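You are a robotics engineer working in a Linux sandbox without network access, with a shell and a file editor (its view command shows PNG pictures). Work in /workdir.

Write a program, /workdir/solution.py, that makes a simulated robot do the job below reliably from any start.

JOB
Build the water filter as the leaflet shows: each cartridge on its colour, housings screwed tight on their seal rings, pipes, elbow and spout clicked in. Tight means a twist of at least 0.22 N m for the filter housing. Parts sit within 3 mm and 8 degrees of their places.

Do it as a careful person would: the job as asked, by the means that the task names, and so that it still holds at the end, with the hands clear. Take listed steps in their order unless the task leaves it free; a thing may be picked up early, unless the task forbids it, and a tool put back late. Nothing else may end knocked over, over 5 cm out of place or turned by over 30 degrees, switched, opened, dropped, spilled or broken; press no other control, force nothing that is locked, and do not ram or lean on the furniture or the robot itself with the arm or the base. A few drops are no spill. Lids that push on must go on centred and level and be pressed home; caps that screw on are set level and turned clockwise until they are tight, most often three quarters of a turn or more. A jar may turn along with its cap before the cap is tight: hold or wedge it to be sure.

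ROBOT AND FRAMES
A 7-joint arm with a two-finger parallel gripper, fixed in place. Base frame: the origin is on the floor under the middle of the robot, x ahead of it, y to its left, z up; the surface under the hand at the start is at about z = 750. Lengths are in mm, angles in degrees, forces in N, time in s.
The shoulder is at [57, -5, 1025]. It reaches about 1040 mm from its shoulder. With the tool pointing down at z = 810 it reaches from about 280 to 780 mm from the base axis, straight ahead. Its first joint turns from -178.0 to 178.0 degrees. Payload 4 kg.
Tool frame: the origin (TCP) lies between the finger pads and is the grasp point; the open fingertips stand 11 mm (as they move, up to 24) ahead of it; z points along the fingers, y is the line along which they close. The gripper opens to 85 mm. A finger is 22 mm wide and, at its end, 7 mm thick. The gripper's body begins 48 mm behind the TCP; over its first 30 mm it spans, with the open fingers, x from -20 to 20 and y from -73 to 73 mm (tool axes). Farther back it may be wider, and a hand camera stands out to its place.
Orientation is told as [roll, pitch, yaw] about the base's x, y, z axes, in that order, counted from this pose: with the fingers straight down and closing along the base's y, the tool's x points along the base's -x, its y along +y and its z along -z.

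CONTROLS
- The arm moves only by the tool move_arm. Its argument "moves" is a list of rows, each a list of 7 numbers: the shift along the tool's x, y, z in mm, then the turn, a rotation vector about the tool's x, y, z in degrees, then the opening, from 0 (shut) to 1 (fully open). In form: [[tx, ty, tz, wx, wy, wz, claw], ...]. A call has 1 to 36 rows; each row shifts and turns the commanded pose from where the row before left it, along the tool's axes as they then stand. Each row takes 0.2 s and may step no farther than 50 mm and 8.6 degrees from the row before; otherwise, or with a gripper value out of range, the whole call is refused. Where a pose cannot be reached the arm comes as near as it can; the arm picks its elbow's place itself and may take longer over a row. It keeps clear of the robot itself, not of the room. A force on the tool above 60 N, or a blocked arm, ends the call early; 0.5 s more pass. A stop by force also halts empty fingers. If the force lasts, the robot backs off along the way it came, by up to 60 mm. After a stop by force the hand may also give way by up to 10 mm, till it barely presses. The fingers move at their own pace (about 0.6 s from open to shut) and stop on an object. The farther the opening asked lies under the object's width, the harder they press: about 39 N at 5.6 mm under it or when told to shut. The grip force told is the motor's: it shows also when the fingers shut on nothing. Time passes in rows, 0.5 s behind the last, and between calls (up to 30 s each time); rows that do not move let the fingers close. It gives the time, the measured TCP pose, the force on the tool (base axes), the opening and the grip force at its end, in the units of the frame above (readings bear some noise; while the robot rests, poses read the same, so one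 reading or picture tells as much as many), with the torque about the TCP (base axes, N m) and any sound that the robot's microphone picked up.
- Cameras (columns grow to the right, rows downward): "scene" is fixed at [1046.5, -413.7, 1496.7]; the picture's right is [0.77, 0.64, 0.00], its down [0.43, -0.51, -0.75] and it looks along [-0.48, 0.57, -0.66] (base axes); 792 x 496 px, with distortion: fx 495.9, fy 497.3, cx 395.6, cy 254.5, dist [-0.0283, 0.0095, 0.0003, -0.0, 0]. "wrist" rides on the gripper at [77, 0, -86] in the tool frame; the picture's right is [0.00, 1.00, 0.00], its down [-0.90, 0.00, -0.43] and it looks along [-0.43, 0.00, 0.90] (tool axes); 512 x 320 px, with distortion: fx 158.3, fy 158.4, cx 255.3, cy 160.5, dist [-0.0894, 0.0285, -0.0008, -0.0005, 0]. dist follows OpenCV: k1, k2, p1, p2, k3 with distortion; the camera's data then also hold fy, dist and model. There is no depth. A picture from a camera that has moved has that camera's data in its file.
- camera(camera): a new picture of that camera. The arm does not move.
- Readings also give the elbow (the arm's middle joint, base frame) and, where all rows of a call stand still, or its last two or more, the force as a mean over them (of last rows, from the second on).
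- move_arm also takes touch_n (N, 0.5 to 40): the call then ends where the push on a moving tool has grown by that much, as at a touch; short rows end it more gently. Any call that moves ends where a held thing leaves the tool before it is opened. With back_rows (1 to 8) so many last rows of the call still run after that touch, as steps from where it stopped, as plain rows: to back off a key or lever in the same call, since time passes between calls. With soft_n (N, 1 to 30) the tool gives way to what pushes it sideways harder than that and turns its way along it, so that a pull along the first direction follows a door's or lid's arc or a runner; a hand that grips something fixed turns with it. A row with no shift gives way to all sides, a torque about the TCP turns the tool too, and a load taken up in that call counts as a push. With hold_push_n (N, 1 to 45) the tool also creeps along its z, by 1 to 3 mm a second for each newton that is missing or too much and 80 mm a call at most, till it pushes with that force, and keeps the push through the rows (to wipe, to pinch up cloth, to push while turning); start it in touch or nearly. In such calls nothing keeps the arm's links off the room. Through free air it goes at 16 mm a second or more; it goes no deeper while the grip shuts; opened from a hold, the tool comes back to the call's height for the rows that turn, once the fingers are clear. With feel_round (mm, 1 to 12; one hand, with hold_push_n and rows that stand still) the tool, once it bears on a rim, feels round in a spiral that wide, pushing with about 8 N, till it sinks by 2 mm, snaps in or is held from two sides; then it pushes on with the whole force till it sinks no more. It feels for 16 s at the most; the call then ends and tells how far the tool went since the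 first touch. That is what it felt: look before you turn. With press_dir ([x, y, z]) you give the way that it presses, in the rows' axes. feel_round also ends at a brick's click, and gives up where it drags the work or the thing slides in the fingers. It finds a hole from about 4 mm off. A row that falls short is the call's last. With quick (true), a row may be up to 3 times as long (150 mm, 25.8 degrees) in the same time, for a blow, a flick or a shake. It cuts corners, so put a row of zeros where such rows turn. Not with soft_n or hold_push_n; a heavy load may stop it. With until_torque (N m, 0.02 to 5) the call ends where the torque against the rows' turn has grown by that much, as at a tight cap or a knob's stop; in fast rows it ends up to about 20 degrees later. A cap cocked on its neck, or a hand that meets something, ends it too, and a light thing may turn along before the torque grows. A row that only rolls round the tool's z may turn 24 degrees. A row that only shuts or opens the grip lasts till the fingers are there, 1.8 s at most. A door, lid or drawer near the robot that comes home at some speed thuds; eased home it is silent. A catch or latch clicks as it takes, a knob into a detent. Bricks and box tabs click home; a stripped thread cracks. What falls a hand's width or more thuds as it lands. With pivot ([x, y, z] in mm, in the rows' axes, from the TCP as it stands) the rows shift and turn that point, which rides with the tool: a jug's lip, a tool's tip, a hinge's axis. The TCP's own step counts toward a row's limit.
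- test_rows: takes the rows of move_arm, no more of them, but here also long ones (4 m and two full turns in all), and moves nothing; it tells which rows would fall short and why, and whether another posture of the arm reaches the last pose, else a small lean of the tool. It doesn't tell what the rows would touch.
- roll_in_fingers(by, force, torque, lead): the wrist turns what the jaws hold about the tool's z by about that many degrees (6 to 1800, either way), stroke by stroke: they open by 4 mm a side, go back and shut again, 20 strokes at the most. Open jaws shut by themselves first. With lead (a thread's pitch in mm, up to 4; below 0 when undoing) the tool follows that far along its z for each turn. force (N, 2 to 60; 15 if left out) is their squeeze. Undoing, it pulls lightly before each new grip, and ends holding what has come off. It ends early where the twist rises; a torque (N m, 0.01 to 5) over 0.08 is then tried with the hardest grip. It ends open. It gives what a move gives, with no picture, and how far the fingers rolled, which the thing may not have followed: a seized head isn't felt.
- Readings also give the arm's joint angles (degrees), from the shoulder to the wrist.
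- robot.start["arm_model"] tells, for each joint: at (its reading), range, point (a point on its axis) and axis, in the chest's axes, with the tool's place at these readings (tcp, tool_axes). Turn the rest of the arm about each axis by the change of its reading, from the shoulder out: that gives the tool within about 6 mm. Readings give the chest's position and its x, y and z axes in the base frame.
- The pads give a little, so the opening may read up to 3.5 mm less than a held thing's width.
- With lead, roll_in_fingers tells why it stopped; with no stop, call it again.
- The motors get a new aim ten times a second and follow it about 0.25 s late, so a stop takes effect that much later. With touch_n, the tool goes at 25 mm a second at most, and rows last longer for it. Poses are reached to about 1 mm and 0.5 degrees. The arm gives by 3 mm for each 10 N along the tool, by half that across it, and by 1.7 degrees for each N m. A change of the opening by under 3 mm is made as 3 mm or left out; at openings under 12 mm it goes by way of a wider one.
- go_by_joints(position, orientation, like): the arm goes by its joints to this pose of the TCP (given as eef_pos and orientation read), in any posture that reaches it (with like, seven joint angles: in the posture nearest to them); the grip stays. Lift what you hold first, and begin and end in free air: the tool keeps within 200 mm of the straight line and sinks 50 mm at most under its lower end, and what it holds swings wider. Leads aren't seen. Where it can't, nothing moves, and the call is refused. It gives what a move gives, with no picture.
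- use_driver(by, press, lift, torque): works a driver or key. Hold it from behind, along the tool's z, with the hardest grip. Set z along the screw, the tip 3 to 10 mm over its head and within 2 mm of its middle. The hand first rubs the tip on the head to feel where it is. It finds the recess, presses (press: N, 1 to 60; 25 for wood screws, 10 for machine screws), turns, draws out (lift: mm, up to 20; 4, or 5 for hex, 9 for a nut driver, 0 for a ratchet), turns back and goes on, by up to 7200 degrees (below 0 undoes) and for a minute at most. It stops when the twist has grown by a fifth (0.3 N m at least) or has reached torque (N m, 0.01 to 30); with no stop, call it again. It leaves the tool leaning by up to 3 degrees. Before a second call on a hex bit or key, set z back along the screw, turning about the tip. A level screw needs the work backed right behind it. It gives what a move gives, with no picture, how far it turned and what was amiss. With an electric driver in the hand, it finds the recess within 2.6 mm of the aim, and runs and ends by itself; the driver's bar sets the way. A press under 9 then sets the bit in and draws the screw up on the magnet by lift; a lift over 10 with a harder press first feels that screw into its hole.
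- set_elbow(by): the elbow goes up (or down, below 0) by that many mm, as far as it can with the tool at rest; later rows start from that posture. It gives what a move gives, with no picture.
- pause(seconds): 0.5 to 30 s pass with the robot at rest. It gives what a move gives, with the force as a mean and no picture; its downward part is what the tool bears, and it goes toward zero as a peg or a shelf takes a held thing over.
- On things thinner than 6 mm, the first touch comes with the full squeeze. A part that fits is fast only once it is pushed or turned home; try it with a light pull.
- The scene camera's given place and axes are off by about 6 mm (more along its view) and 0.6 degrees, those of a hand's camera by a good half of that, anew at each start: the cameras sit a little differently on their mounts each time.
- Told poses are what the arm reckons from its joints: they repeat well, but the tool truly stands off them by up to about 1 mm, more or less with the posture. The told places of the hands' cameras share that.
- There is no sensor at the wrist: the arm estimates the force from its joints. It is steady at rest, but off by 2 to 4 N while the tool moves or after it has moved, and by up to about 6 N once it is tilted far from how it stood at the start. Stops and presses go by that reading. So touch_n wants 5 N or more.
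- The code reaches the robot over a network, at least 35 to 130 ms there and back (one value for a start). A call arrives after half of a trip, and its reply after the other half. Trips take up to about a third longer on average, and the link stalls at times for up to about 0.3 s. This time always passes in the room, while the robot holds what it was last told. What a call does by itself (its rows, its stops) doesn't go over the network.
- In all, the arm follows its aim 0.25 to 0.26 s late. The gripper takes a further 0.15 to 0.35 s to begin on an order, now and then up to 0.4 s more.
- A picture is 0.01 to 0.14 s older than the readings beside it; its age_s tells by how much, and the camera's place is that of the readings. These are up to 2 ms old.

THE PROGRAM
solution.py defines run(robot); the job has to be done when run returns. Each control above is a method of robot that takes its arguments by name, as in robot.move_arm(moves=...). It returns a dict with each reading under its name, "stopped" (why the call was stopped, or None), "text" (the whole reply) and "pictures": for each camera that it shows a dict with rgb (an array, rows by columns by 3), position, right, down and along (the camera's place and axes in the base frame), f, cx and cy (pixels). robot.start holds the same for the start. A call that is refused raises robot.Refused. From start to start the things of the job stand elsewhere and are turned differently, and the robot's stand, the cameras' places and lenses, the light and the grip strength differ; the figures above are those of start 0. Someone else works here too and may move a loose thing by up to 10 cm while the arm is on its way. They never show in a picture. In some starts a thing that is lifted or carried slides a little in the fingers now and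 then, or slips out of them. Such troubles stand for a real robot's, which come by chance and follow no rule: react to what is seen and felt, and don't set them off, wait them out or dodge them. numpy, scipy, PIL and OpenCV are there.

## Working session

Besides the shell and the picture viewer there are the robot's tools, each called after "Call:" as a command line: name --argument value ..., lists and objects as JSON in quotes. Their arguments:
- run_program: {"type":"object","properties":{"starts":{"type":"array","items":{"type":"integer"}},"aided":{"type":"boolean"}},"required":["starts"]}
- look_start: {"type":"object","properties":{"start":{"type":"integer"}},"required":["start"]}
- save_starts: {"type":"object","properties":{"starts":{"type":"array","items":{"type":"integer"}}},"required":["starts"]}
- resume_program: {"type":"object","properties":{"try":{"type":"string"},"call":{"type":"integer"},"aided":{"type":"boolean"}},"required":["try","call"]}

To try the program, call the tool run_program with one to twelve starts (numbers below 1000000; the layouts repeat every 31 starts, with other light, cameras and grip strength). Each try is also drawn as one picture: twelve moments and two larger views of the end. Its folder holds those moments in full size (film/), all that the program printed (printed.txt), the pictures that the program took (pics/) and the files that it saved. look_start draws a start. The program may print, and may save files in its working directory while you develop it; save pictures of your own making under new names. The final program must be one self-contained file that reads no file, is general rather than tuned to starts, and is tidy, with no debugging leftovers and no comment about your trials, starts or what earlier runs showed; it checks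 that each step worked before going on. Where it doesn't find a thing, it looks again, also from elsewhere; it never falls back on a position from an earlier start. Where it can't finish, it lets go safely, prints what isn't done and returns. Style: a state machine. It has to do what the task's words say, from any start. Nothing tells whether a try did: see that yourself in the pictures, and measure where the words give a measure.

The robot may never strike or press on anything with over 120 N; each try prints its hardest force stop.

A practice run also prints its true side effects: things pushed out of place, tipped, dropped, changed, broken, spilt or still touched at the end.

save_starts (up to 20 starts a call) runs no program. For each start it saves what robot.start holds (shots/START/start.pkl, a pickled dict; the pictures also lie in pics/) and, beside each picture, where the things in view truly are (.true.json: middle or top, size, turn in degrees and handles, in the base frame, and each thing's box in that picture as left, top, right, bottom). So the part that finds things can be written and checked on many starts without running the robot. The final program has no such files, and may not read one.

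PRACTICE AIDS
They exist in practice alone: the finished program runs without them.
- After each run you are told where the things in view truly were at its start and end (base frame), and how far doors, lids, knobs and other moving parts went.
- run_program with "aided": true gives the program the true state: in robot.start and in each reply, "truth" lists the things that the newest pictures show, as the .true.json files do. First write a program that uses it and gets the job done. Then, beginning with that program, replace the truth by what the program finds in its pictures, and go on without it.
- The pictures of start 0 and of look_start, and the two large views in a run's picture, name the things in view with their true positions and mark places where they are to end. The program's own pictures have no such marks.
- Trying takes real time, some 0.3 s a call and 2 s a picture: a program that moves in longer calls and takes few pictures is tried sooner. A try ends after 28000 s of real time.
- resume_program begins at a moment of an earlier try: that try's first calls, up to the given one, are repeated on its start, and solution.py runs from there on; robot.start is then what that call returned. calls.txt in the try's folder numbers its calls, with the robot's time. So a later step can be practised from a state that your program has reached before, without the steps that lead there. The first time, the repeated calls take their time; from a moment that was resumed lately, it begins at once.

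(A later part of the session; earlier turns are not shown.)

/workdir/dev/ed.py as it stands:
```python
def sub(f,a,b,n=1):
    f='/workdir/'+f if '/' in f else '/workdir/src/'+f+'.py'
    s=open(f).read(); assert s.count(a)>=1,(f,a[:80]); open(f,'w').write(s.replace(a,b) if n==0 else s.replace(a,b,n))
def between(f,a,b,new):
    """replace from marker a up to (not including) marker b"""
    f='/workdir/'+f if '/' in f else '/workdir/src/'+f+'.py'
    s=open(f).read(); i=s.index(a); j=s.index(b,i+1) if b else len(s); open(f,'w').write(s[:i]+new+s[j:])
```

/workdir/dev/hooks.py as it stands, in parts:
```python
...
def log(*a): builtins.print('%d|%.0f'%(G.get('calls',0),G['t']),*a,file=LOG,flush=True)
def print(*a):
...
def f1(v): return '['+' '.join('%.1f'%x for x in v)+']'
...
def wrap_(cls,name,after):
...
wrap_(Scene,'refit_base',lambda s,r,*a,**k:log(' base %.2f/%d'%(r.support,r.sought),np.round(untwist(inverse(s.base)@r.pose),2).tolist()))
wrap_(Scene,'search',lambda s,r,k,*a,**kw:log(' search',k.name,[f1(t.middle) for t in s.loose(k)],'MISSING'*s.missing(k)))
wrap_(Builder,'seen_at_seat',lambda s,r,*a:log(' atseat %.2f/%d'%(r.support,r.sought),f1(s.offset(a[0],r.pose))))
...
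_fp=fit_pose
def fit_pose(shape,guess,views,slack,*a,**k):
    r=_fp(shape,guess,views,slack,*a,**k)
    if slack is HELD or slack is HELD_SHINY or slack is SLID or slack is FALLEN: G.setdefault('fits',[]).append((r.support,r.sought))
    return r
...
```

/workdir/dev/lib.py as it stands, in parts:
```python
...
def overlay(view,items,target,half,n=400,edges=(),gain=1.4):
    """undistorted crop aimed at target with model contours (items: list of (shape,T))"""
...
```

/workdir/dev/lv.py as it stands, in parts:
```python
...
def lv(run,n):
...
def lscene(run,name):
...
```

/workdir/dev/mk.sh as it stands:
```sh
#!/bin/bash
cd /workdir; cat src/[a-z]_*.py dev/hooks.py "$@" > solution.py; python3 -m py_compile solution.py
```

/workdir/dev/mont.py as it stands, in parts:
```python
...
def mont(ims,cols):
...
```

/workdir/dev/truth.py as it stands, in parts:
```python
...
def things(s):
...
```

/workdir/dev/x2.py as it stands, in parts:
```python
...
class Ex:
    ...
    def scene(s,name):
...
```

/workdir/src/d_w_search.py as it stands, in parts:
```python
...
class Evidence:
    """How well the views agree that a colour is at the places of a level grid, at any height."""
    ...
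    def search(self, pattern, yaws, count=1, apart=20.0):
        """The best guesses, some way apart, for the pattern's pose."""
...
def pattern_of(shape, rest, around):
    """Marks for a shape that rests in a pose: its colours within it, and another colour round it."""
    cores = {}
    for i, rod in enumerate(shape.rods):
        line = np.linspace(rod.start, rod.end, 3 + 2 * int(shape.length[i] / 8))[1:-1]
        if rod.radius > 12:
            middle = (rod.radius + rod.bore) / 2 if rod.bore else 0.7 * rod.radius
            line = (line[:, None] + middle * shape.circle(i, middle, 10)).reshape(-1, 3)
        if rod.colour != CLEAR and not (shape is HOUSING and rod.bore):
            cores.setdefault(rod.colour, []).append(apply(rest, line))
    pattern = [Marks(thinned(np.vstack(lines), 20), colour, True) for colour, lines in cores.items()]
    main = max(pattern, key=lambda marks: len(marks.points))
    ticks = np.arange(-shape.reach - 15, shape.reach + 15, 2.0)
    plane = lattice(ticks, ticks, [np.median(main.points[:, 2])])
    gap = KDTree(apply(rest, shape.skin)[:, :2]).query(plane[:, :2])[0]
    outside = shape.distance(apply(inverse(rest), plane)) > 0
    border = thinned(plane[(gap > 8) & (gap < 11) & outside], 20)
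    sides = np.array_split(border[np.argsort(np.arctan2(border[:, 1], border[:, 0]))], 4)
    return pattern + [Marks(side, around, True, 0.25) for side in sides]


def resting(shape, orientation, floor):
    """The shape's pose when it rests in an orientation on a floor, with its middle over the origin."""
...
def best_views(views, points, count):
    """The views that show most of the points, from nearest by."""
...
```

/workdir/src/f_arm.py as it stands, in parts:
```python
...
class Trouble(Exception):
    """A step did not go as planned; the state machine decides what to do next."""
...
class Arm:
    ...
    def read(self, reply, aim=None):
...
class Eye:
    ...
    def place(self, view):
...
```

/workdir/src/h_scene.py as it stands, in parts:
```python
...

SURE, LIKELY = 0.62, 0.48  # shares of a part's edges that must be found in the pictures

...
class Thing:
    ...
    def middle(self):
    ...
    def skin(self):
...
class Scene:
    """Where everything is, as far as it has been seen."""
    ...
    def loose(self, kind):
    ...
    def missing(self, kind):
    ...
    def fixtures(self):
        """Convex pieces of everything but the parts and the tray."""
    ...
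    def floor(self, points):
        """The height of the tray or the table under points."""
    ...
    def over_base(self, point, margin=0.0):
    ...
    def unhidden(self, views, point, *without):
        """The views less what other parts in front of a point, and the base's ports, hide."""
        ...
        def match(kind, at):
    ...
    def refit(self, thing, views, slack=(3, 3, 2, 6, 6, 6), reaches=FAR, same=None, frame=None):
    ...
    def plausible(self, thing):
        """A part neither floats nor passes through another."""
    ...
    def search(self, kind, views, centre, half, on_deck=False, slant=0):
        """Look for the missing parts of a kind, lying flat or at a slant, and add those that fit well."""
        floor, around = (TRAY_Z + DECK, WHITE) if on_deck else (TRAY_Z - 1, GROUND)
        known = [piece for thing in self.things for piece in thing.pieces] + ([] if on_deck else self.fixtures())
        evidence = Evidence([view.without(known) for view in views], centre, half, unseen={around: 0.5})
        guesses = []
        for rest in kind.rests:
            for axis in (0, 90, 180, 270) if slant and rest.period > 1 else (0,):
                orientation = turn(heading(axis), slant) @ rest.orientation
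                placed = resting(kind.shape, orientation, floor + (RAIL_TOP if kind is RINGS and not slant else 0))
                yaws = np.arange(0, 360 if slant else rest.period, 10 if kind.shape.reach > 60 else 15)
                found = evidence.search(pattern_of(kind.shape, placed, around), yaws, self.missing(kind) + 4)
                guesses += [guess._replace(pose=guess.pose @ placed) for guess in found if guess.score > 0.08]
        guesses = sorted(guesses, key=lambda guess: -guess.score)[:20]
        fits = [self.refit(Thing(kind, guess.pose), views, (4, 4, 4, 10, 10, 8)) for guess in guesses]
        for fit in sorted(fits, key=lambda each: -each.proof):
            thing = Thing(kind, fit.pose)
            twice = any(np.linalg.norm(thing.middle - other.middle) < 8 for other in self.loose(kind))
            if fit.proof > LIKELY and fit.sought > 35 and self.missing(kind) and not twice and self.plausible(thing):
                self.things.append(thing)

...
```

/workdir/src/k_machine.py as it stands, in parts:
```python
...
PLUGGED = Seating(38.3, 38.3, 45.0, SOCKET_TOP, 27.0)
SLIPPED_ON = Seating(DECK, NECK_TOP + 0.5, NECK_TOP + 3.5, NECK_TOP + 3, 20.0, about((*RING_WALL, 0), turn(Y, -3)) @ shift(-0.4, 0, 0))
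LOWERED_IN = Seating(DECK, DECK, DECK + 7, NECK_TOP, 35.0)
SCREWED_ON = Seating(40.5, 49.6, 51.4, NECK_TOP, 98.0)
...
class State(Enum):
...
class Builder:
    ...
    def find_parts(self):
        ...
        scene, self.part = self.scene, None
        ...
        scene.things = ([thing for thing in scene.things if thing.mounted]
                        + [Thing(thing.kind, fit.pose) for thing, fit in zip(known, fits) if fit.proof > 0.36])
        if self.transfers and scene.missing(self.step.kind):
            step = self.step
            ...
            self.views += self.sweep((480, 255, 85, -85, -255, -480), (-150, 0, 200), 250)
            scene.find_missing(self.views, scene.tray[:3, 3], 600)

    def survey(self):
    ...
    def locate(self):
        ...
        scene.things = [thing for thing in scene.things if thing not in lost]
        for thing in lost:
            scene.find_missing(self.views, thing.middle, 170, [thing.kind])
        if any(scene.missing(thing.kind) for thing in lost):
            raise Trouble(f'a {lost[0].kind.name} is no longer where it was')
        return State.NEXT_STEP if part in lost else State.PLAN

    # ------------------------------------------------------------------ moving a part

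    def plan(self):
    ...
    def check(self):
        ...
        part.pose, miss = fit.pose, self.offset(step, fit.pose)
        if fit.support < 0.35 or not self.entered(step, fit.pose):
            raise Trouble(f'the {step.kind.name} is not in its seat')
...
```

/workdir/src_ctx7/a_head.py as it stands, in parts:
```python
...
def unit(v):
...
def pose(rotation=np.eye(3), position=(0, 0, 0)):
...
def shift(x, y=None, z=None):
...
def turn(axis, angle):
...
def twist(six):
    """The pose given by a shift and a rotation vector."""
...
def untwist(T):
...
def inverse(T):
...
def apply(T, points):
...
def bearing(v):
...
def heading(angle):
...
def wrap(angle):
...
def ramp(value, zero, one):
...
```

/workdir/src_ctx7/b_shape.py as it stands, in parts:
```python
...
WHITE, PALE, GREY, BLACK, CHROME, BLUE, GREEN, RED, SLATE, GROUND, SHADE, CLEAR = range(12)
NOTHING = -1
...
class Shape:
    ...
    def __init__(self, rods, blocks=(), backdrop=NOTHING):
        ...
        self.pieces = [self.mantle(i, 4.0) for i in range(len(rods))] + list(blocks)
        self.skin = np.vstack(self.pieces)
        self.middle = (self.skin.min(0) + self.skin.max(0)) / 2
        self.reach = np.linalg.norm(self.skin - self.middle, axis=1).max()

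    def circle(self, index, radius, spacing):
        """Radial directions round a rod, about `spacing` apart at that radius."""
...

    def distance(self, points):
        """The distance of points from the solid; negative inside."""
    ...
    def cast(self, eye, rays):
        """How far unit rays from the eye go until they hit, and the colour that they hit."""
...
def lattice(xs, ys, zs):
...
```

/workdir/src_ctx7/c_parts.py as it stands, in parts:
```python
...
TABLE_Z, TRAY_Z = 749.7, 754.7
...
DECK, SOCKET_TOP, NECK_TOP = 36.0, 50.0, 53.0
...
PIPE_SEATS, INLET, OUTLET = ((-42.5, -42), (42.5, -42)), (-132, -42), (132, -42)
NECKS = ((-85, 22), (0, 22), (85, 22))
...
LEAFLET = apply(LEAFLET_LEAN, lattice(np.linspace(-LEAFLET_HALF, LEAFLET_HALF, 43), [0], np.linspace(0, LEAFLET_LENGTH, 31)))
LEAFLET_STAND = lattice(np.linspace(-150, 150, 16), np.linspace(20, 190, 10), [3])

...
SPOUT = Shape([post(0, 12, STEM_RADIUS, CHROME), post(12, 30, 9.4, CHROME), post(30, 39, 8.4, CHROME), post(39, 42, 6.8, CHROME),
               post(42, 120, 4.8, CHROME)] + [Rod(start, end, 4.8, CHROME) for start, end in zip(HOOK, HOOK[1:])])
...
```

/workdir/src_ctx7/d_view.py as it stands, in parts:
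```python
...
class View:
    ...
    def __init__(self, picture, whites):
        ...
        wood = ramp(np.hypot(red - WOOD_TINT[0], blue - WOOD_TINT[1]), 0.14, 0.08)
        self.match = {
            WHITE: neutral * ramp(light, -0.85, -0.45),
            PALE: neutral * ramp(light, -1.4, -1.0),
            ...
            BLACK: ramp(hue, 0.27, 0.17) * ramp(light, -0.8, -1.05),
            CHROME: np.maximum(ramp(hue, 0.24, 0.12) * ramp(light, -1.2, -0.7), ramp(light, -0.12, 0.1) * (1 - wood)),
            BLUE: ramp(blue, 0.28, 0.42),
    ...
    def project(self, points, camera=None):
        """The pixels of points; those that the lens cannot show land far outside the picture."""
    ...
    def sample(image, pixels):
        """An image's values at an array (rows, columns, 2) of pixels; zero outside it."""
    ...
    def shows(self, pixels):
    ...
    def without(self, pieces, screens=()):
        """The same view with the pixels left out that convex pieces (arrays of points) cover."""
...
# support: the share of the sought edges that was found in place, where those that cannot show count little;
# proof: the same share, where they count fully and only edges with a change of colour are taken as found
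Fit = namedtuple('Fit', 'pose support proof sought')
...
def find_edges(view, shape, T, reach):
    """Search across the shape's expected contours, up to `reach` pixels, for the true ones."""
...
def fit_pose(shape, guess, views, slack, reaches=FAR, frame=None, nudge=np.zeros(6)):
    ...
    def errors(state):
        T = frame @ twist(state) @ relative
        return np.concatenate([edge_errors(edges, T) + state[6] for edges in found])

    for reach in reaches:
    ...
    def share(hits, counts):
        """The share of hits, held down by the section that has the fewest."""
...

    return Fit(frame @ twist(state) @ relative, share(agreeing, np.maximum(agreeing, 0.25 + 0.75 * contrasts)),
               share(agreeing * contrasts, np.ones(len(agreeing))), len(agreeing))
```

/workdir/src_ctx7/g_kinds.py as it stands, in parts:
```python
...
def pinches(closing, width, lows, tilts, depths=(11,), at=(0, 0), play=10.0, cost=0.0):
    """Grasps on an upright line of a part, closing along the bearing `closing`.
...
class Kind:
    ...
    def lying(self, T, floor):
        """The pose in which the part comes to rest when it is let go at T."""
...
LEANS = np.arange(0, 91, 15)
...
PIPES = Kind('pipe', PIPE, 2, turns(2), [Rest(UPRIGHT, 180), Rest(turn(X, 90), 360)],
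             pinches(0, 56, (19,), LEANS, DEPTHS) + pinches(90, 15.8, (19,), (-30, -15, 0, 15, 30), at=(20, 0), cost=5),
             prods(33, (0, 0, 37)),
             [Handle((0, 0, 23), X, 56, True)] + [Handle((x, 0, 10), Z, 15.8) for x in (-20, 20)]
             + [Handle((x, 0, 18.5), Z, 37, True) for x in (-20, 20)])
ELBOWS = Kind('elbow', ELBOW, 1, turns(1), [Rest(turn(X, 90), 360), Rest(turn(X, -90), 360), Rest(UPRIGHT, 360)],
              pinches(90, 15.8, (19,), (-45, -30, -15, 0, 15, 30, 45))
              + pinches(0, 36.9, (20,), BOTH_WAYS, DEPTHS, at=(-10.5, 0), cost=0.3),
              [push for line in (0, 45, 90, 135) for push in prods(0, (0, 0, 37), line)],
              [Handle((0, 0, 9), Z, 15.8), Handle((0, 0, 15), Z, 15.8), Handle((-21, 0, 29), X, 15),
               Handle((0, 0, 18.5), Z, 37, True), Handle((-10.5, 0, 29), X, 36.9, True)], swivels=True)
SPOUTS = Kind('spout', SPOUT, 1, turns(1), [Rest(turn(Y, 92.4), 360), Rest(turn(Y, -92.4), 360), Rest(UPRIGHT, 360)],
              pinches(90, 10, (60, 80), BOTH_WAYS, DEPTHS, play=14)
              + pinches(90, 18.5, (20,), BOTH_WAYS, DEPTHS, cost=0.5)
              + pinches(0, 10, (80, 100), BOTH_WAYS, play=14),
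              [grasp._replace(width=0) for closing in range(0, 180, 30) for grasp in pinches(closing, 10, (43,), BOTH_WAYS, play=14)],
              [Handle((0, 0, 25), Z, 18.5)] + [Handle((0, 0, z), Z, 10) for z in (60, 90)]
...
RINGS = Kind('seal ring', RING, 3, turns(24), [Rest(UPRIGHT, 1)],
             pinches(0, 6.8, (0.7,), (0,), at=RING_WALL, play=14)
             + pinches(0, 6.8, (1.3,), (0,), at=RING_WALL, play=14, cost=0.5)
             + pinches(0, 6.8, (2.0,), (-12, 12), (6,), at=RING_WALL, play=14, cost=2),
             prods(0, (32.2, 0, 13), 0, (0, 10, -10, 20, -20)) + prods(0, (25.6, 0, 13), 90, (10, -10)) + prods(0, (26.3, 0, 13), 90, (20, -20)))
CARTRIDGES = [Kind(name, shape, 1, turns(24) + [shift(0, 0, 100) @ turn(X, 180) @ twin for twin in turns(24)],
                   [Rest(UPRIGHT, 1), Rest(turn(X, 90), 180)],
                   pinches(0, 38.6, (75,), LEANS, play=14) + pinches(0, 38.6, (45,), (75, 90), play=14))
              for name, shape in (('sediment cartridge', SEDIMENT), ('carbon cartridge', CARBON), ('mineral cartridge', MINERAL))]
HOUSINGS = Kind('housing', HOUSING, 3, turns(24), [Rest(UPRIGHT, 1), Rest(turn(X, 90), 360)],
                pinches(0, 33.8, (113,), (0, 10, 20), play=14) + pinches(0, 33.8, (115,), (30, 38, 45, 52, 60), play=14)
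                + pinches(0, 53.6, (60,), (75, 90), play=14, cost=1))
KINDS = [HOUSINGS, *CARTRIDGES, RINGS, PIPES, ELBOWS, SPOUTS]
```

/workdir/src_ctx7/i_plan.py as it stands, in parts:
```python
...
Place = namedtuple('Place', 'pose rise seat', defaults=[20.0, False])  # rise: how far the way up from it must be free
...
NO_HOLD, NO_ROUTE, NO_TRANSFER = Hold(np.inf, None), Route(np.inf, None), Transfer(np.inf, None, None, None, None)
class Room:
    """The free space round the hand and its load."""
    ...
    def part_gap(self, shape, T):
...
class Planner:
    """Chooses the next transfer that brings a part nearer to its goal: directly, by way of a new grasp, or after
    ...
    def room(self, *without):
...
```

View /workdir/dev/z.png

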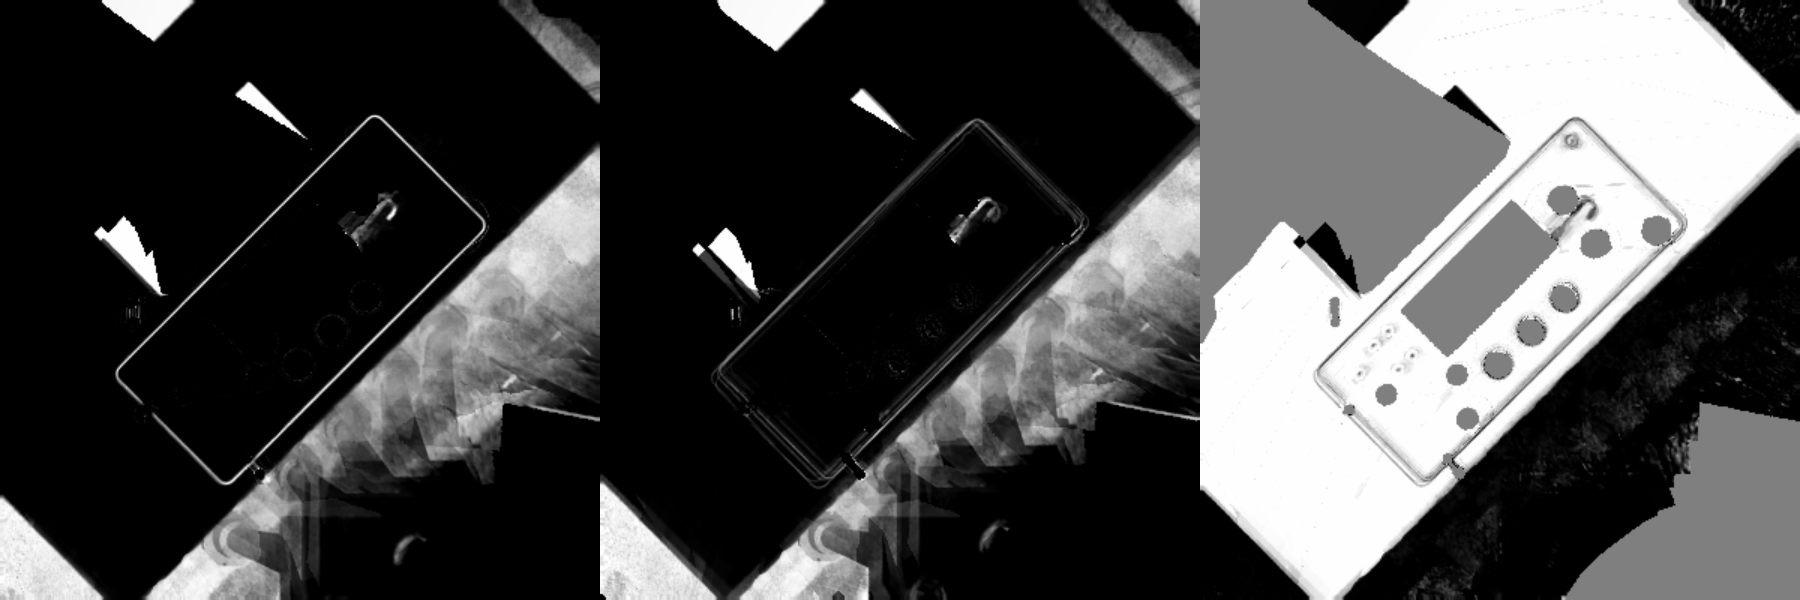

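```bash
cd /workdir; cat > /tmp/a.py <<'E'
exec(open('dev/lv.py').read().split("if __name__")[0])
sc,kin,part,d=lscene('019_start3116','plan24'); sc.things.remove(part)
V=[lv('019_start3116',n) for n in range(32,60)]
known=[p for t in sc.things for p in t.pieces]+sc.fixtures()
ev=Evidence([v.without(known) for v in V],(750,140),120,unseen={GROUND:0.5})
placed=resting(SPOUT,turn(heading(90),24)@SPOUTS.rests[0].orientation,TRAY_Z-1)
g=ev.search(pattern_of(SPOUT,placed,GROUND),np.arange(0,360,10))[0]; T=g.pose@placed
for k in range(4):
    f=sc.refit(Thing(SPOUTS,T),V,(4,4,4,10,10,8)); T=f.pose; print('%.2f %.2f'%(f.proof,f.support),f.sought,apply(T,SPOUT.middle),T[2,:3],sc.plausible(Thing(SPOUTS,T)))
B=sc.unhidden(best_views(V,apply(T,SPOUT.skin[::7]),4),apply(T,SPOUT.middle))
ims=[overlay(v,[(SPOUT,T)],apply(T,SPOUT.middle),85,n=400,edges=[find_edges(v,SPOUT,T,2)]) for v in B]
for v in V[5],V[17]:
    im=v.rgb[:,:,::-1].copy(); im[v.without(sc.fixtures()[-2:]).free==0]//=2; ims.append(cv2.resize(im,(400,400)))
cv2.imwrite('dev/z.png',mont(ims,3)); print(untwist(sc.leaflet))
E
python3 /tmp/a.py
```

```text
0.36 0.41 525 [741.74 118.3  786.15] [-0.62  0.76 -0.2 ] True
0.38 0.41 504 [740.77 119.27 787.14] [-0.63  0.77 -0.09] True
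0.38 0.42 508 [740.71 119.31 787.19] [-0.63  0.77 -0.09] True
0.38 0.42 508 [740.7  119.3  787.19] [-0.63  0.77 -0.09] True
[754.07 380.62 749.7    0.     0.   -45.  ]
```

View /workdir/dev/z.png

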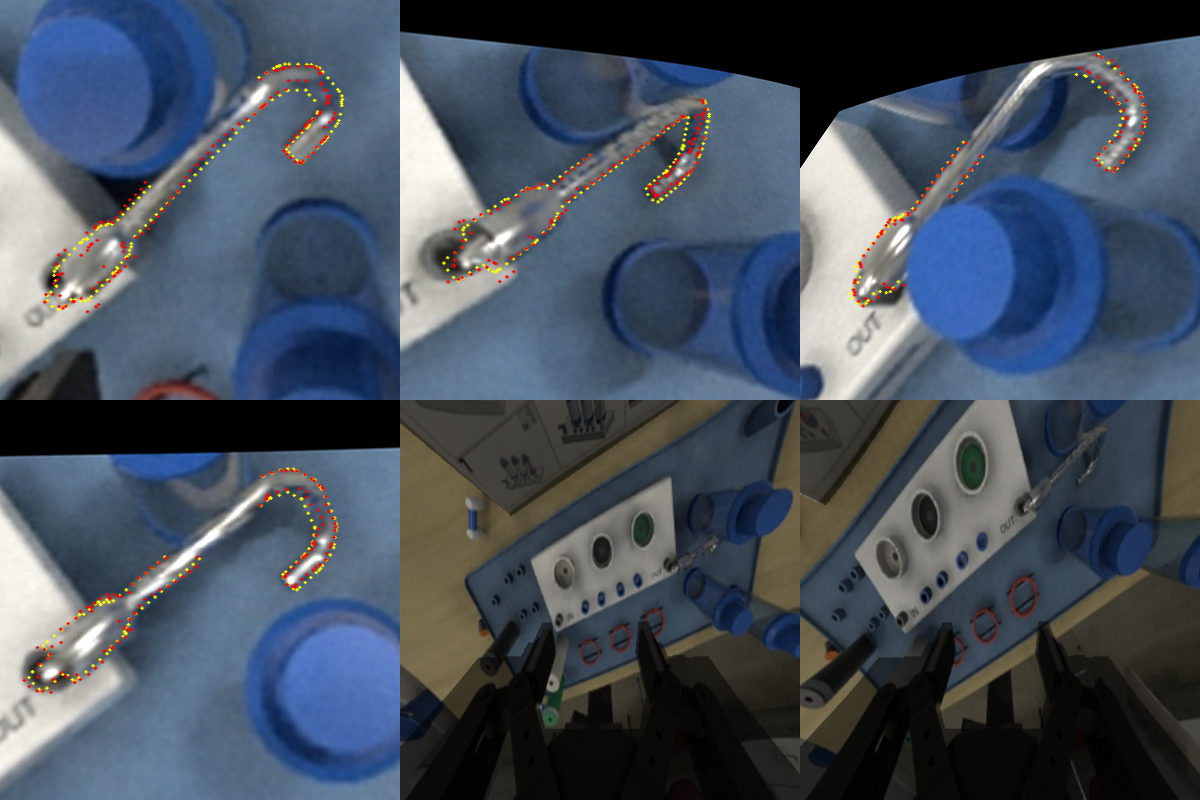

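```bash
cd /workdir; cat > /tmp/a.py <<'E'
exec(open('dev/lv.py').read().split("if __name__")[0])
sc,kin,part,d=lscene('019_start3116','plan24'); sc.things.remove(part)
V=[lv('019_start3116',n) for n in range(32,60)]
P=np.array([[[1010,320,762.],[1000,310,762]]]); ims=[]
for v in V:
    w=v.without(sc.fixtures()); px=w.project(P)
    if w.shows(px).any():
        im=cv2.convertScaleAbs(v.rgb[:,:,::-1],alpha=1.2); im[w.free==0]//=2; cv2.circle(im,tuple(np.int32(px[0,0]).tolist()),4,(0,0,255)); ims.append(im); print(v.n,v.pose[:3,3])
cv2.imwrite('dev/z.png',mont(ims[:3],3))
E
python3 /tmp/a.py
```

```text
41 [ 864.15   78.18 1054.96]
44 [ 889.63   50.13 1031.5 ]
```

View /workdir/dev/z.png

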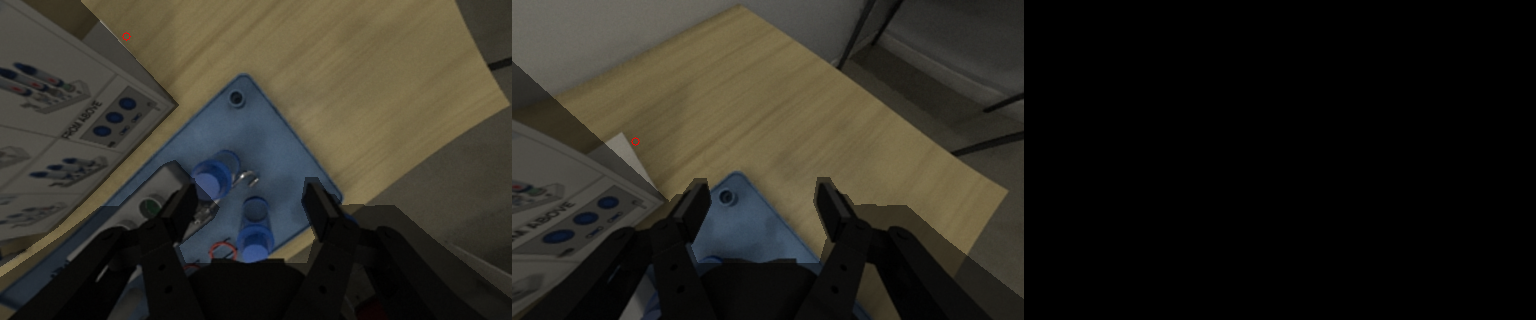

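```bash
cd /workdir; python3 - <<'E'
exec(open('/workdir/dev/ed.py').read())
sub('c_parts',"LEAFLET_STAND = lattice(np.linspace(-150, 150, 16), np.linspace(20, 190, 10), [3])","LEAFLET_STAND = lattice(np.linspace(-214, 214, 23), np.linspace(8, 190, 10), [3])")
sub('h_scene',"SURE, LIKELY = 0.62, 0.48 ","SURE, LIKELY, DOUBTFUL = 0.62, 0.48, 0.35 ")
sub('h_scene','''"""Look for the missing parts of a kind, lying flat or at a slant, and add those that fit well."""''','''"""Fits of a kind of part, lying flat or at a slant, at the places where its colours show."""''')
between('h_scene',"        fits = [self.refit(Thing(kind, guess.pose)",None,'''        return [self.refit(Thing(kind, guess.pose), views, (4, 4, 4, 10, 10, 8)) for guess in guesses]

    def adopt(self, kind, fits, least):
        """Take the best of the fits for the parts of the kind that are missing."""
        for fit in sorted(fits, key=lambda each: -each.proof):
            thing = Thing(kind, fit.pose)
            twice = any(np.linalg.norm(thing.middle - other.middle) < 8 for other in self.loose(kind))
            if fit.proof > least and fit.sought > 35 and self.missing(kind) and not twice and self.plausible(thing):
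                self.things.append(thing)

    def find_missing(self, views, centre, half, kinds=KINDS, slants=(0, 12, 24, 40, 60), least=LIKELY):
        """Search on the tray and the table and then on the base: for parts that lie flat, then for those that lean."""
        fits = {kind: [] for kind in kinds}
        for slant, on_deck, kind in product(slants, (False, True), kinds):
            if self.missing(kind):
                fits[kind] += self.search(kind, views, *((self.base[:3, 3], 180) if on_deck else (centre, half)), on_deck, slant)
                self.adopt(kind, fits[kind], LIKELY)
        for kind in kinds:
            self.adopt(kind, fits[kind], least)


''')
sub('k_machine',"if fit.proof > 0.36]","if fit.proof > DOUBTFUL]")
sub('k_machine',"""            scene.find_missing(self.views, scene.tray[:3, 3], 600)
""","""            scene.find_missing(self.views, scene.tray[:3, 3], 600, least=DOUBTFUL)
""")
between('k_machine',"        for thing in lost:\n            scene.find_missing","    # ------------------------------------------------------------------ moving a part",'''        for thing in lost:
            scene.find_missing(self.views, thing.middle, 170, [thing.kind], least=DOUBTFUL if thing is part else LIKELY)
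        if any(scene.missing(thing.kind) for thing in lost):
            raise Trouble(f'a {lost[0].kind.name} is no longer where it was')
        self.part = min(scene.loose(part.kind), key=lambda thing: np.linalg.norm(thing.middle - centre))
        return State.PLAN if np.linalg.norm(self.part.middle - centre) < 40 else State.NEXT_STEP

''')
sub('k_machine',"fit.support < 0.35","fit.support < DOUBTFUL",0)
sub('dev/hooks.py',"wrap_(Scene,'search',lambda s,r,k,*a,**kw:log(' search',k.name,[f1(t.middle) for t in s.loose(k)],'MISSING'*s.missing(k)))",
 "wrap_(Scene,'search',lambda s,r,k,*a,**kw:log(' search',k.name,a[3:],['%.2f'%f.proof+f1(apply(f.pose,k.shape.middle)) for f in sorted(r,key=lambda f:-f.proof)[:4]]))")
E
cat > /tmp/a.py <<'E'
exec(open('dev/lv.py').read().split("if __name__")[0])
sc,kin,part,d=lscene('019_start3116','plan24'); sc.things.remove(part)
V=[lv('019_start3116',n) for n in range(32,60)]
_s=Scene.search
def s(self,k,*a):
    t0=time.time(); r=_s(self,k,*a); print(a[3:],'t%.0f'%(time.time()-t0),[('%.2f'%f.proof,apply(f.pose,k.shape.middle).round().tolist()) for f in sorted(r,key=lambda f:-f.proof)[:2]]); return r
Scene.search=s
sc.find_missing(V,sc.tray[:3,3],600,least=DOUBTFUL)
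th=sc.loose(SPOUTS)[0]; print(th.middle)
P=Planner(sc,kin); t0=time.time(); tr=P.plan(th,Place(sc.base@shift(*OUTLET,38.3),27,True)); print(tr.cost,tr.thing and tr.thing.kind.name,tr.grasp and tr.grasp.width,time.time()-t0)
E
python3 /tmp/a.py
```

```text
(False, 0) t6 [('0.48', [715.0, -55.0, 760.0]), ('0.44', [906.0, 62.0, 780.0])]
(True, 0) t3 [('0.08', [755.0, 462.0, 865.0]), ('0.08', [612.0, 332.0, 799.0])]
(False, 12) t9 [('0.29', [774.0, 110.0, 822.0]), ('0.27', [1140.0, 480.0, 783.0])]
(True, 12) t4 [('0.17', [771.0, 452.0, 864.0]), ('0.12', [734.0, 430.0, 871.0])]
(False, 24) t9 [('0.41', [1116.0, 488.0, 792.0]), ('0.40', [1105.0, 501.0, 791.0])]
(True, 24) t4 [('0.16', [720.0, 456.0, 860.0]), ('0.15', [760.0, 459.0, 864.0])]
(False, 40) t9 [('0.58', [427.0, 204.0, 776.0]), ('0.48', [302.0, 347.0, 777.0])]
[302.3  346.77 777.13]
9.855063824821835 spout 16 12.305663347244263
```

```bash
cd /workdir; cat > /tmp/a.py <<'E'
exec(open('dev/lv.py').read().split("if __name__")[0])
sc,kin,part,d=lscene('019_start3116','plan24'); sc.things.remove(part)
V=[lv('019_start3116',n) for n in range(32,60)]
F=[f for sl in (0,24,40) for f in sc.search(SPOUTS,V,sc.tray[:3,3],600,False,sl)]
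F.sort(key=lambda f:-f.proof); ims=[]
for f in F[:8]:
    T=f.pose; c=apply(T,SPOUT.middle); print('%.2f %.2f %d'%f[1:],c,sc.plausible(Thing(SPOUTS,T)))
    v=sc.unhidden(best_views(V,apply(T,SPOUT.skin[::7]),4),c)[0]; ims.append(overlay(v,[(SPOUT,T)],c,90,n=300))
cv2.imwrite('dev/z.png',mont(ims,4))
E
python3 /tmp/a.py
```

```text
0.58 0.58 459 [427.4  204.06 775.97] False
0.49 0.48 393 [302.3  346.77 777.13] True
0.48 0.48 491 [411.31 221.57 779.74] True
0.48 0.48 331 [714.64 -54.98 760.31] True
0.44 0.44 541 [906.31  62.1  779.9 ] True
0.46 0.41 245 [750.2  128.57 783.27] False
0.43 0.41 69 [1116.09  487.92  792.39] True
0.41 0.40 48 [1104.75  501.42  791.1 ] True
```

View /workdir/dev/z.png

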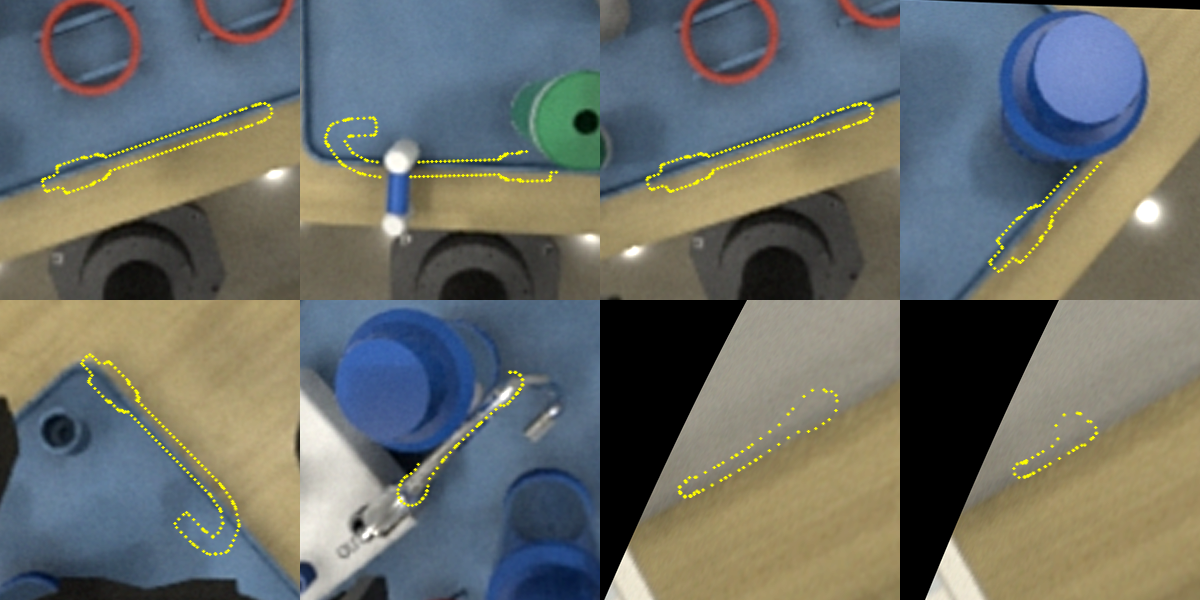

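```bash
cd /workdir; cat > /tmp/a.py <<'E'
exec(open('dev/lv.py').read().split("if __name__")[0])
def core(sc,kind,T,V):
    shape=kind.shape; out=[]
    pts=np.vstack([np.linspace(r.start,r.end,3+int(l/6))[1:-1,None]+(max(r.bore,0)+r.radius)/2*(0.9 if r.bore else 0.6)*shape.circle(i,r.radius,12) for i,(r,l) in enumerate(zip(shape.rods,shape.length))].__class__([(np.linspace(r.start,r.end,3+int(l/6))[1:-1,None]+(r.bore+r.radius)/2*(1 if r.bore else 0.7)*shape.circle(i,r.radius,12)).reshape(-1,3) for i,(r,l) in enumerate(zip(shape.rods,shape.length))])) if 0 else np.vstack([(np.linspace(r.start,r.end,3+int(l/6))[1:-1,None]+(r.bore+r.radius)/2*(1 if r.bore else 0.7)*shape.circle(i,r.radius,12)).reshape(-1,3) for i,(r,l) in enumerate(zip(shape.rods,shape.length))])
    for v in sc.unhidden(best_views(V,apply(T,shape.skin[::7]),4),apply(T,shape.middle),*[t for t in sc.things if t.pose is T]):
        eye=apply(inverse(T),v.pose[:3,3]); col=shape.cast(eye,unit(pts-eye))[1]; px=v.project(apply(T,pts))[None]; sh=v.shows(px)[0]
        for c in np.unique(col):
            if 0<=c<SHADE: out+=list(v.sample(v.match[c],px)[0][sh&(col==c)])
    return np.mean(out) if out else 0
sc,kin,part,d=lscene('019_start3116','plan24'); sc.things.remove(part)
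V=[lv('019_start3116',n) for n in range(32,60)]
F=[f for sl in (0,24,40) for f in sc.search(SPOUTS,V,sc.tray[:3,3],600,False,sl)]
F.sort(key=lambda f:-f.proof)
for f in F[:14]: print('%.2f %.2f %d'%f[1:],apply(f.pose,SPOUT.middle),'core %.2f'%core(sc,SPOUTS,f.pose,V))
for run in ('017_start109','017_start98','017_start115','017_start119','019_start6206','019_start9310','015_start37','015_start53'):
    sc,kin,part,d=lscene(run,'step0'); V=[lv(run,n) for n in range(2,17)]
    for v in V: v.pose=v.told@d['correction']
    o={}
    for t in sc.things: o.setdefault(t.kind.name[:4],[]).append((sc.refit(t,V).proof,core(sc,t.kind,t.pose,V)))
    print(run[4:],' '.join('%s %.2f/%.2f'%(k,*np.min(x,0)) for k,x in o.items()))
E
python3 /tmp/a.py
```

```text
0.58 0.58 459 [427.4  204.06 775.97] core 0.69
0.49 0.48 393 [302.3  346.77 777.13] core 0.42
0.48 0.48 491 [411.31 221.57 779.74] core 0.70
0.48 0.48 331 [714.64 -54.98 760.31] core 0.63
0.44 0.44 541 [906.31  62.1  779.9 ] core 0.47
0.46 0.41 245 [750.2  128.57 783.27] core 0.78
0.43 0.41 69 [1116.09  487.92  792.39] core 1.00
0.41 0.40 48 [1104.75  501.42  791.1 ] core 1.00
0.37 0.37 466 [284.76 376.46 758.17] core 0.44
0.36 0.35 572 [907.81  66.09 776.03] core 0.57
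0.37 0.34 48 [1088.93  514.41  792.19] core 1.00
0.34 0.34 450 [776.57 -54.81 759.1 ] core 0.61
0.54 0.33 152 [215.89 829.12 802.54] core 0.95
0.32 0.32 563 [479.86 570.26 766.3 ] core 0.52
start109 hous 0.83/0.92 sedi 0.98/1.00 carb 0.83/0.94 mine 0.93/0.99 seal 0.96/1.00 pipe 0.74/0.85 elbo 0.86/0.88 spou 0.70/0.91
start98 hous 0.67/0.95 sedi 0.98/1.00 carb 0.81/0.93 mine 0.94/0.99 seal 0.98/0.99 pipe 0.73/0.93 elbo 0.76/0.98
start115 hous 0.83/0.99 sedi 0.97/1.00 carb 0.81/0.88 mine 0.90/0.99 seal 0.97/1.00 pipe 0.86/0.90 elbo 0.61/0.95 spou 0.52/0.92
start119 hous 0.74/0.89 sedi 0.96/0.99 carb 0.86/0.97 mine 0.91/0.98 seal 0.99/1.00 pipe 0.89/0.88 elbo 0.77/0.94 spou 0.64/0.96
start6206 hous 0.84/0.98 carb 0.75/0.89 mine 0.97/0.99 seal 0.98/1.00 pipe 0.87/0.91 elbo 0.76/0.95 spou 0.68/0.98 sedi 0.02/0.00
start9310 hous 0.04/0.03 sedi 0.98/1.00 carb 0.82/0.97 mine 0.90/0.98 seal 0.99/1.00 pipe 0.88/0.92 elbo 0.75/0.91 spou 0.70/0.99
start37 hous 0.81/0.98 sedi 0.91/1.00 carb 0.80/0.92 mine 0.93/0.98 seal 0.98/1.00 pipe 0.89/0.91 elbo 0.78/0.96 spou 0.64/0.98
start53 hous 0.84/0.99 sedi 0.93/1.00 carb 0.73/0.89 mine 0.84/0.98 seal 0.97/0.99 pipe 0.78/0.90 elbo 0.55/0.96 spou 0.43/0.94
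```

```bash
cd /workdir; python3 - <<'E'
exec(open('/workdir/dev/ed.py').read())
sub('d_view',"        self.match = {\n","        blend = np.minimum(*(cv2.dilate(match, np.ones((5, 5))) for match in (slate, wood)))  # looks grey where the two meet\n        self.match = {\n")
sub('d_view',"CHROME: np.maximum(ramp(hue, 0.24, 0.12) * ramp(light, -1.2, -0.7), ramp(light, -0.12, 0.1) * (1 - wood)),",
 "CHROME: np.maximum(ramp(hue, 0.24, 0.12) * ramp(light, -1.2, -0.7) * (1 - blend), ramp(light, -0.12, 0.1) * (1 - wood)),")
sub('b_shape',"""        self.skin = np.vstack(self.pieces)
""","""        self.skin = np.vstack(self.pieces)
        self.cores = [self.core(i) for i in range(len(rods))]
""")
sub('b_shape',"    def distance(self, points):",'''    def core(self, index):
        """Points well within a rod."""
        rod = self.rods[index]
        line = np.linspace(rod.start, rod.end, 3 + 2 * int(self.length[index] / 8))[1:-1]
        radius = (rod.radius + rod.bore) / 2 if rod.bore else 0.7 * rod.radius
        return (line[:, None] + radius * self.circle(index, radius, 10)).reshape(-1, 3) if rod.radius > 12 else line

    def distance(self, points):''')
between('d_w_search',"    for i, rod in enumerate(shape.rods):","        if rod.colour != CLEAR","    for rod, core in zip(shape.rods, shape.cores):\n")
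sub('d_w_search',".append(apply(rest, line))",".append(apply(rest, core))")
sub('d_view',"def fit_pose(",'''def colour_share(shape, T, views):
    """How much of the shape's picture has the colours that it should have."""
    points, matches = np.vstack(shape.cores), [np.zeros(1)]
    for view in views:
        eye, pixels = apply(inverse(T), view.pose[:3, 3]), view.project(apply(T, points))[None]
        colours = np.where(view.shows(pixels)[0], shape.cast(eye, unit(points - eye))[1], NOTHING)
        matches += [view.sample(view.match[colour], pixels)[0, colours == colour] for colour in set(shape.colour) - {SHADE, CLEAR}]
    return np.concatenate(matches).mean()


def fit_pose(''')
sub('d_view',"""    return Fit(frame @ twist(state) @ relative, share(agreeing, np.maximum(agreeing, 0.25 + 0.75 * contrasts)),
               share(agreeing * contrasts, np.ones(len(agreeing))), len(agreeing))""","""    T = frame @ twist(state) @ relative
    proof = share(agreeing * contrasts, np.ones(len(agreeing))) * ramp(colour_share(shape, T, views), 0.55, 0.82)
    return Fit(T, share(agreeing, np.maximum(agreeing, 0.25 + 0.75 * contrasts)), proof, len(agreeing))""")
sub('d_view',"# proof: the same share, where they count fully and only edges with a change of colour are taken as found","# proof: the same share, where they count fully, only edges with a change of colour are taken as found, and the colours must fit")
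sub('h_scene',"for guess in found if guess.score > 0.08]","for guess in found\n                            if guess.score > 0.08 and np.hypot(*guess.pose[:2, 3]) < 1080]")
E
cat > /tmp/a.py <<'E'
exec(open('dev/lv.py').read().split("if __name__")[0])
sc,kin,part,d=lscene('019_start3116','plan24'); sc.things.remove(part)
V=[lv('019_start3116',n) for n in range(32,60)]
_s=Scene.search
def s(self,k,*a):
    t0=time.time(); r=_s(self,k,*a); print(a[3:],'t%.0f'%(time.time()-t0),[('%.2f/%d'%(f.proof,f.sought),apply(f.pose,k.shape.middle).round().tolist()) for f in sorted(r,key=lambda f:-f.proof)[:2]]); return r
Scene.search=s
sc.find_missing(V,sc.tray[:3,3],600,least=DOUBTFUL)
th=sc.loose(SPOUTS)[0]; print(th.middle)
P=Planner(sc,kin); t0=time.time(); tr=P.plan(th,Place(sc.base@shift(*OUTLET,38.3),27,True)); print(tr.cost,tr.thing and tr.thing.kind.name,tr.grasp and tr.grasp.width,time.time()-t0)
E
python3 /tmp/a.py; cat dev/t6.py
```

```text
(False, 0) t6 [('0.28/386', [79.0, 489.0, 779.0]), ('0.20/286', [132.0, 779.0, 773.0])]
(True, 0) t3 [('0.08/261', [755.0, 462.0, 865.0]), ('0.08/412', [612.0, 332.0, 799.0])]
(False, 12) t10 [('0.29/343', [694.0, 176.0, 826.0]), ('0.26/283', [144.0, 782.0, 780.0])]
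(True, 12) t4 [('0.17/254', [771.0, 452.0, 864.0]), ('0.12/339', [734.0, 430.0, 871.0])]
(False, 24) t10 [('0.23/272', [167.0, 801.0, 783.0]), ('0.20/285', [760.0, 121.0, 811.0])]
(True, 24) t4 [('0.16/348', [720.0, 456.0, 860.0]), ('0.15/259', [760.0, 459.0, 864.0])]
(False, 40) t9 [('0.44/507', [740.0, 120.0, 787.0]), ('0.41/245', [750.0, 129.0, 783.0])]
(True, 40) t4 [('0.15/446', [740.0, 408.0, 861.0]), ('0.14/540', [769.0, 408.0, 838.0])]
(False, 60) t9 [('0.41/507', [741.0, 119.0, 787.0]), ('0.37/394', [747.0, 131.0, 781.0])]
(True, 60) t4 [('0.18/311', [768.0, 442.0, 840.0]), ('0.13/533', [738.0, 445.0, 858.0])]
[740.37 119.55 786.98]
10.035714763378973 spout 18.5 10.847853422164917
# offline: first survey of logged runs against the truth.  t6.py run ...
exec(open('/workdir/dev/lv.py').read().split("if __name__")[0])
for r in sys.argv[1:]:
    s=int(r.split('start')[1])%31
    V=[lv(r,n) for n in range(2,17)]; sc,kin,_,d=lscene(r,'step0')
    for v in V: v.pose=v.told@d['correction']; v.tool=v.told@inverse(d['told_mount']); mask_hand(v,v.tool,v.width)
    sc.things=[]; t0=time.time(); sc.find_missing(V,sc.tray[:3,3],600)
    C=np.array([t['centre'] for t in things(s)],float)
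    print(r,'%.0fs'%(time.time()-t0),'missing',[k.name for k in KINDS if sc.missing(k)],'off',[(t.kind.name,t.middle) for t in sc.things if np.linalg.norm(C-t.middle,axis=1).min()>5])
```

```bash
cd /workdir; (python3 dev/t6.py 017_start109 017_start98 017_start115 017_start119 015_start37 015_start53 015_start88 015_start34 016_start39 016_start32 016_start57 016_start36 > /tmp/t6.txt 2>&1 &) ; ls runs/019_start6206/v | grep plan | tr '\n' ' '; cat > /tmp/b.py <<'E'
exec(open('dev/lv.py').read().split("if __name__")[0])
import glob,re
n=max(int(re.findall(r'plan(\d+)',f)[0]) for f in glob.glob('runs/019_start6206/v/plan*'))
sc,kin,part,d=lscene('019_start6206','plan%d'%n)
print(n,part.kind.name,apply(inverse(sc.tray),part.middle),bearing(part.pose[:3,2])-bearing(sc.tray[:3,0]),'leaflet',apply(inverse(sc.leaflet),part.middle),'base',apply(inverse(sc.base),part.middle))
cv2.imwrite('dev/z.png',mont([overlay(lv('019_start6206',k),[(part.kind.shape,part.pose)],part.middle,150,n=400) for k in (n-1,n)],2))
E
python3 /tmp/b.py
```

```text
plan18.pkl plan32.pkl plan44.pkl plan56.pkl plan68.pkl 68 sediment cartridge [-42.09 189.23  14.2 ] 0.44997752887429954 leaflet [-81.69 -34.22  19.2 ] base [-40.75 129.89  14.78]
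```

View /workdir/dev/z.png

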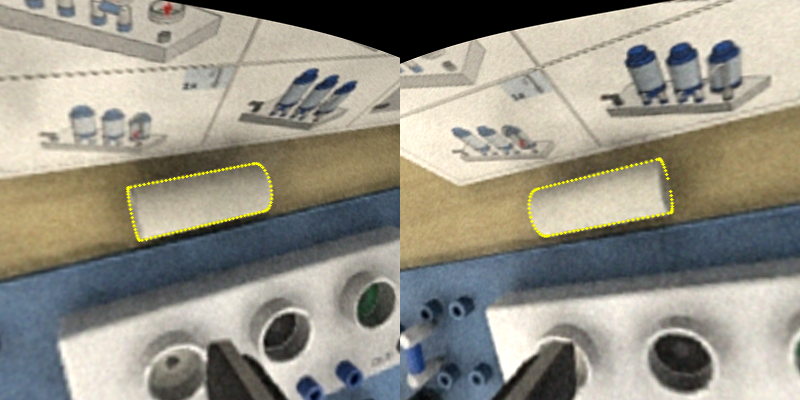

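```bash
cd /workdir; python3 - <<'E'
exec(open('/workdir/dev/ed.py').read())
sub('g_kinds',"pinches(0, 38.6, (75,), LEANS, play=14) + pinches(0, 38.6, (45,), (75, 90), play=14))",
 "pinches(0, 38.6, (75,), LEANS, play=14) + pinches(0, 38.6, (45,), (75, 90), play=14)\n                   + pinches(0, 38.6, (75,), (45, 60, 90), (4,)) + pinches(0, 38.6, (45,), (90,), (4,)))")
sub('g_kinds',"+ pinches(0, 53.6, (60,), (75, 90), play=14, cost=1))","+ pinches(0, 53.6, (60,), (60, 75, 90), (5, 11), play=12, cost=1))")
E
cat > dev/t8.py <<'E'
# offline: can a part that was dropped at a random place be taken?  t8.py seed n [kinds]
exec(open('/workdir/dev/lv.py').read().split("if __name__")[0])
rng=np.random.default_rng(int(sys.argv[1])); N=int(sys.argv[2]); ks=[int(k) for k in sys.argv[3:]] or range(13)
ALL=lambda order:[(PIPES,a,PLUGGED) for a in PIPE_SEATS]+[(ELBOWS,INLET,PLUGGED)]+[(RINGS,a,SLIPPED_ON) for a in NECKS]+[(k,a,LOWERED_IN) for k,a in zip(order,NECKS)]+[(HOUSINGS,a,SCREWED_ON) for a in NECKS]+[(SPOUTS,OUTLET,PLUGGED)]
bad=[]
for it in range(N):
    run=rng.choice(['017_start109','017_start115','017_start119','015_start37','015_start53','016_start39','016_start32']); k=rng.choice(ks)
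    sc,kin,_,d=lscene(run,'step0'); steps=ALL(CARTRIDGES)
    for kind,at,S in steps[:k]:
        th=sc.loose(kind)[0]; th.mounted=True; th.pose=sc.base@shift(*at,S.home)
    kind,at,S=steps[k]; th=sc.loose(kind)[rng.integers(len(sc.loose(kind)))]; goal=Place(sc.base@shift(*at,S.release),S.rise,True); a=th.middle.copy(); room=Room(sc,kin,th)
    for _ in range(200):
        p=a+(goal.pose[:3,3]-a)*rng.uniform()+rng.normal(0,70 if kind.round and kind is not RINGS else 35,3); rest=kind.rests[-1] if kind.round else kind.rests[1] if kind is PIPES else kind.rests[rng.integers(2)]
        deck=sc.over_base(p,-15); fl=TRAY_Z+DECK if deck else float(sc.floor(p))
        th.pose=shift(*p[:2],0)@resting(kind.shape,turn(Z,rng.uniform(0,360))@rest.orientation,fl+0.3)
        if room.part_gap(kind.shape,th.pose)>0 and (th.skin[:,2]-sc.floor(th.skin)).min()>0 and apply(inverse(sc.tray),p)[1]>-190 and apply(inverse(sc.leaflet),p)[1]<-10: break
    P=Planner(sc,kin); t0=time.time(); o=''; T0=th.pose; where=apply(inverse(sc.base),th.middle)[:2].round().tolist(); r=np.hypot(*p[:2])
    snap=[(t.pose,t.mounted) for t in sc.things]
    for n in range(6):
        tr=P.plan(th,goal)
        if tr is NO_TRANSFER: o+='NONE'; break
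        o+='%s%s ' %(tr.thing.kind.name[:2],'!' if tr.place.seat else '')
        if tr.place.seat: break
        tr.thing.pose=tr.thing.kind.lying(tr.place.pose,sc.floor(apply(tr.place.pose,tr.thing.kind.shape.middle)))
    if '!' not in o or n>2: print(run[4:],k,kind.name[:7],where,'deck'*int(deck),'r%d yaw%d'%(r,wrap(bearing(T0[:3,2])-bearing(sc.base[:3,0]))),o,'t%.0f'%(time.time()-t0),flush=True)
    if '!' not in o: bad.append((run,k,snap,sc.things.index(th)))
print('failed',len(bad),'of',N); pickle.dump(bad,open('/tmp/bad%s.pkl'%sys.argv[1],'wb'))
E
cat > /tmp/b.py <<'E'
exec(open('dev/lv.py').read().split("if __name__")[0])
sc,kin,part,d=lscene('019_start6206','plan68'); P=Planner(sc,kin); t0=time.time()
tr=P.plan(part,Place(sc.base@shift(*NECKS[0],36),35,True)); print(tr.cost,tr.place and tr.place.seat,time.time()-t0)
E
python3 /tmp/b.py; sleep 120; cat /tmp/t6.txt
```

```text
7.6216410089888385 False 2.7002930641174316
017_start109 17s missing [] off []
017_start98 59s missing ['spout'] off []
017_start115 19s missing [] off []
017_start119 18s missing [] off []
015_start37 19s missing [] off []
015_start53 27s missing [] off []
Traceback (most recent call last):
  File "/workdir/dev/t6.py", line 5, in <module>
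    V=[lv(r,n) for n in range(2,17)]; sc,kin,_,d=lscene(r,'step0')
       ~~^^^^^
  File "<string>", line 3, in lv
FileNotFoundError: [Errno 2] No such file or directory: '/workdir/runs/015_start88/v/16.pkl'
```

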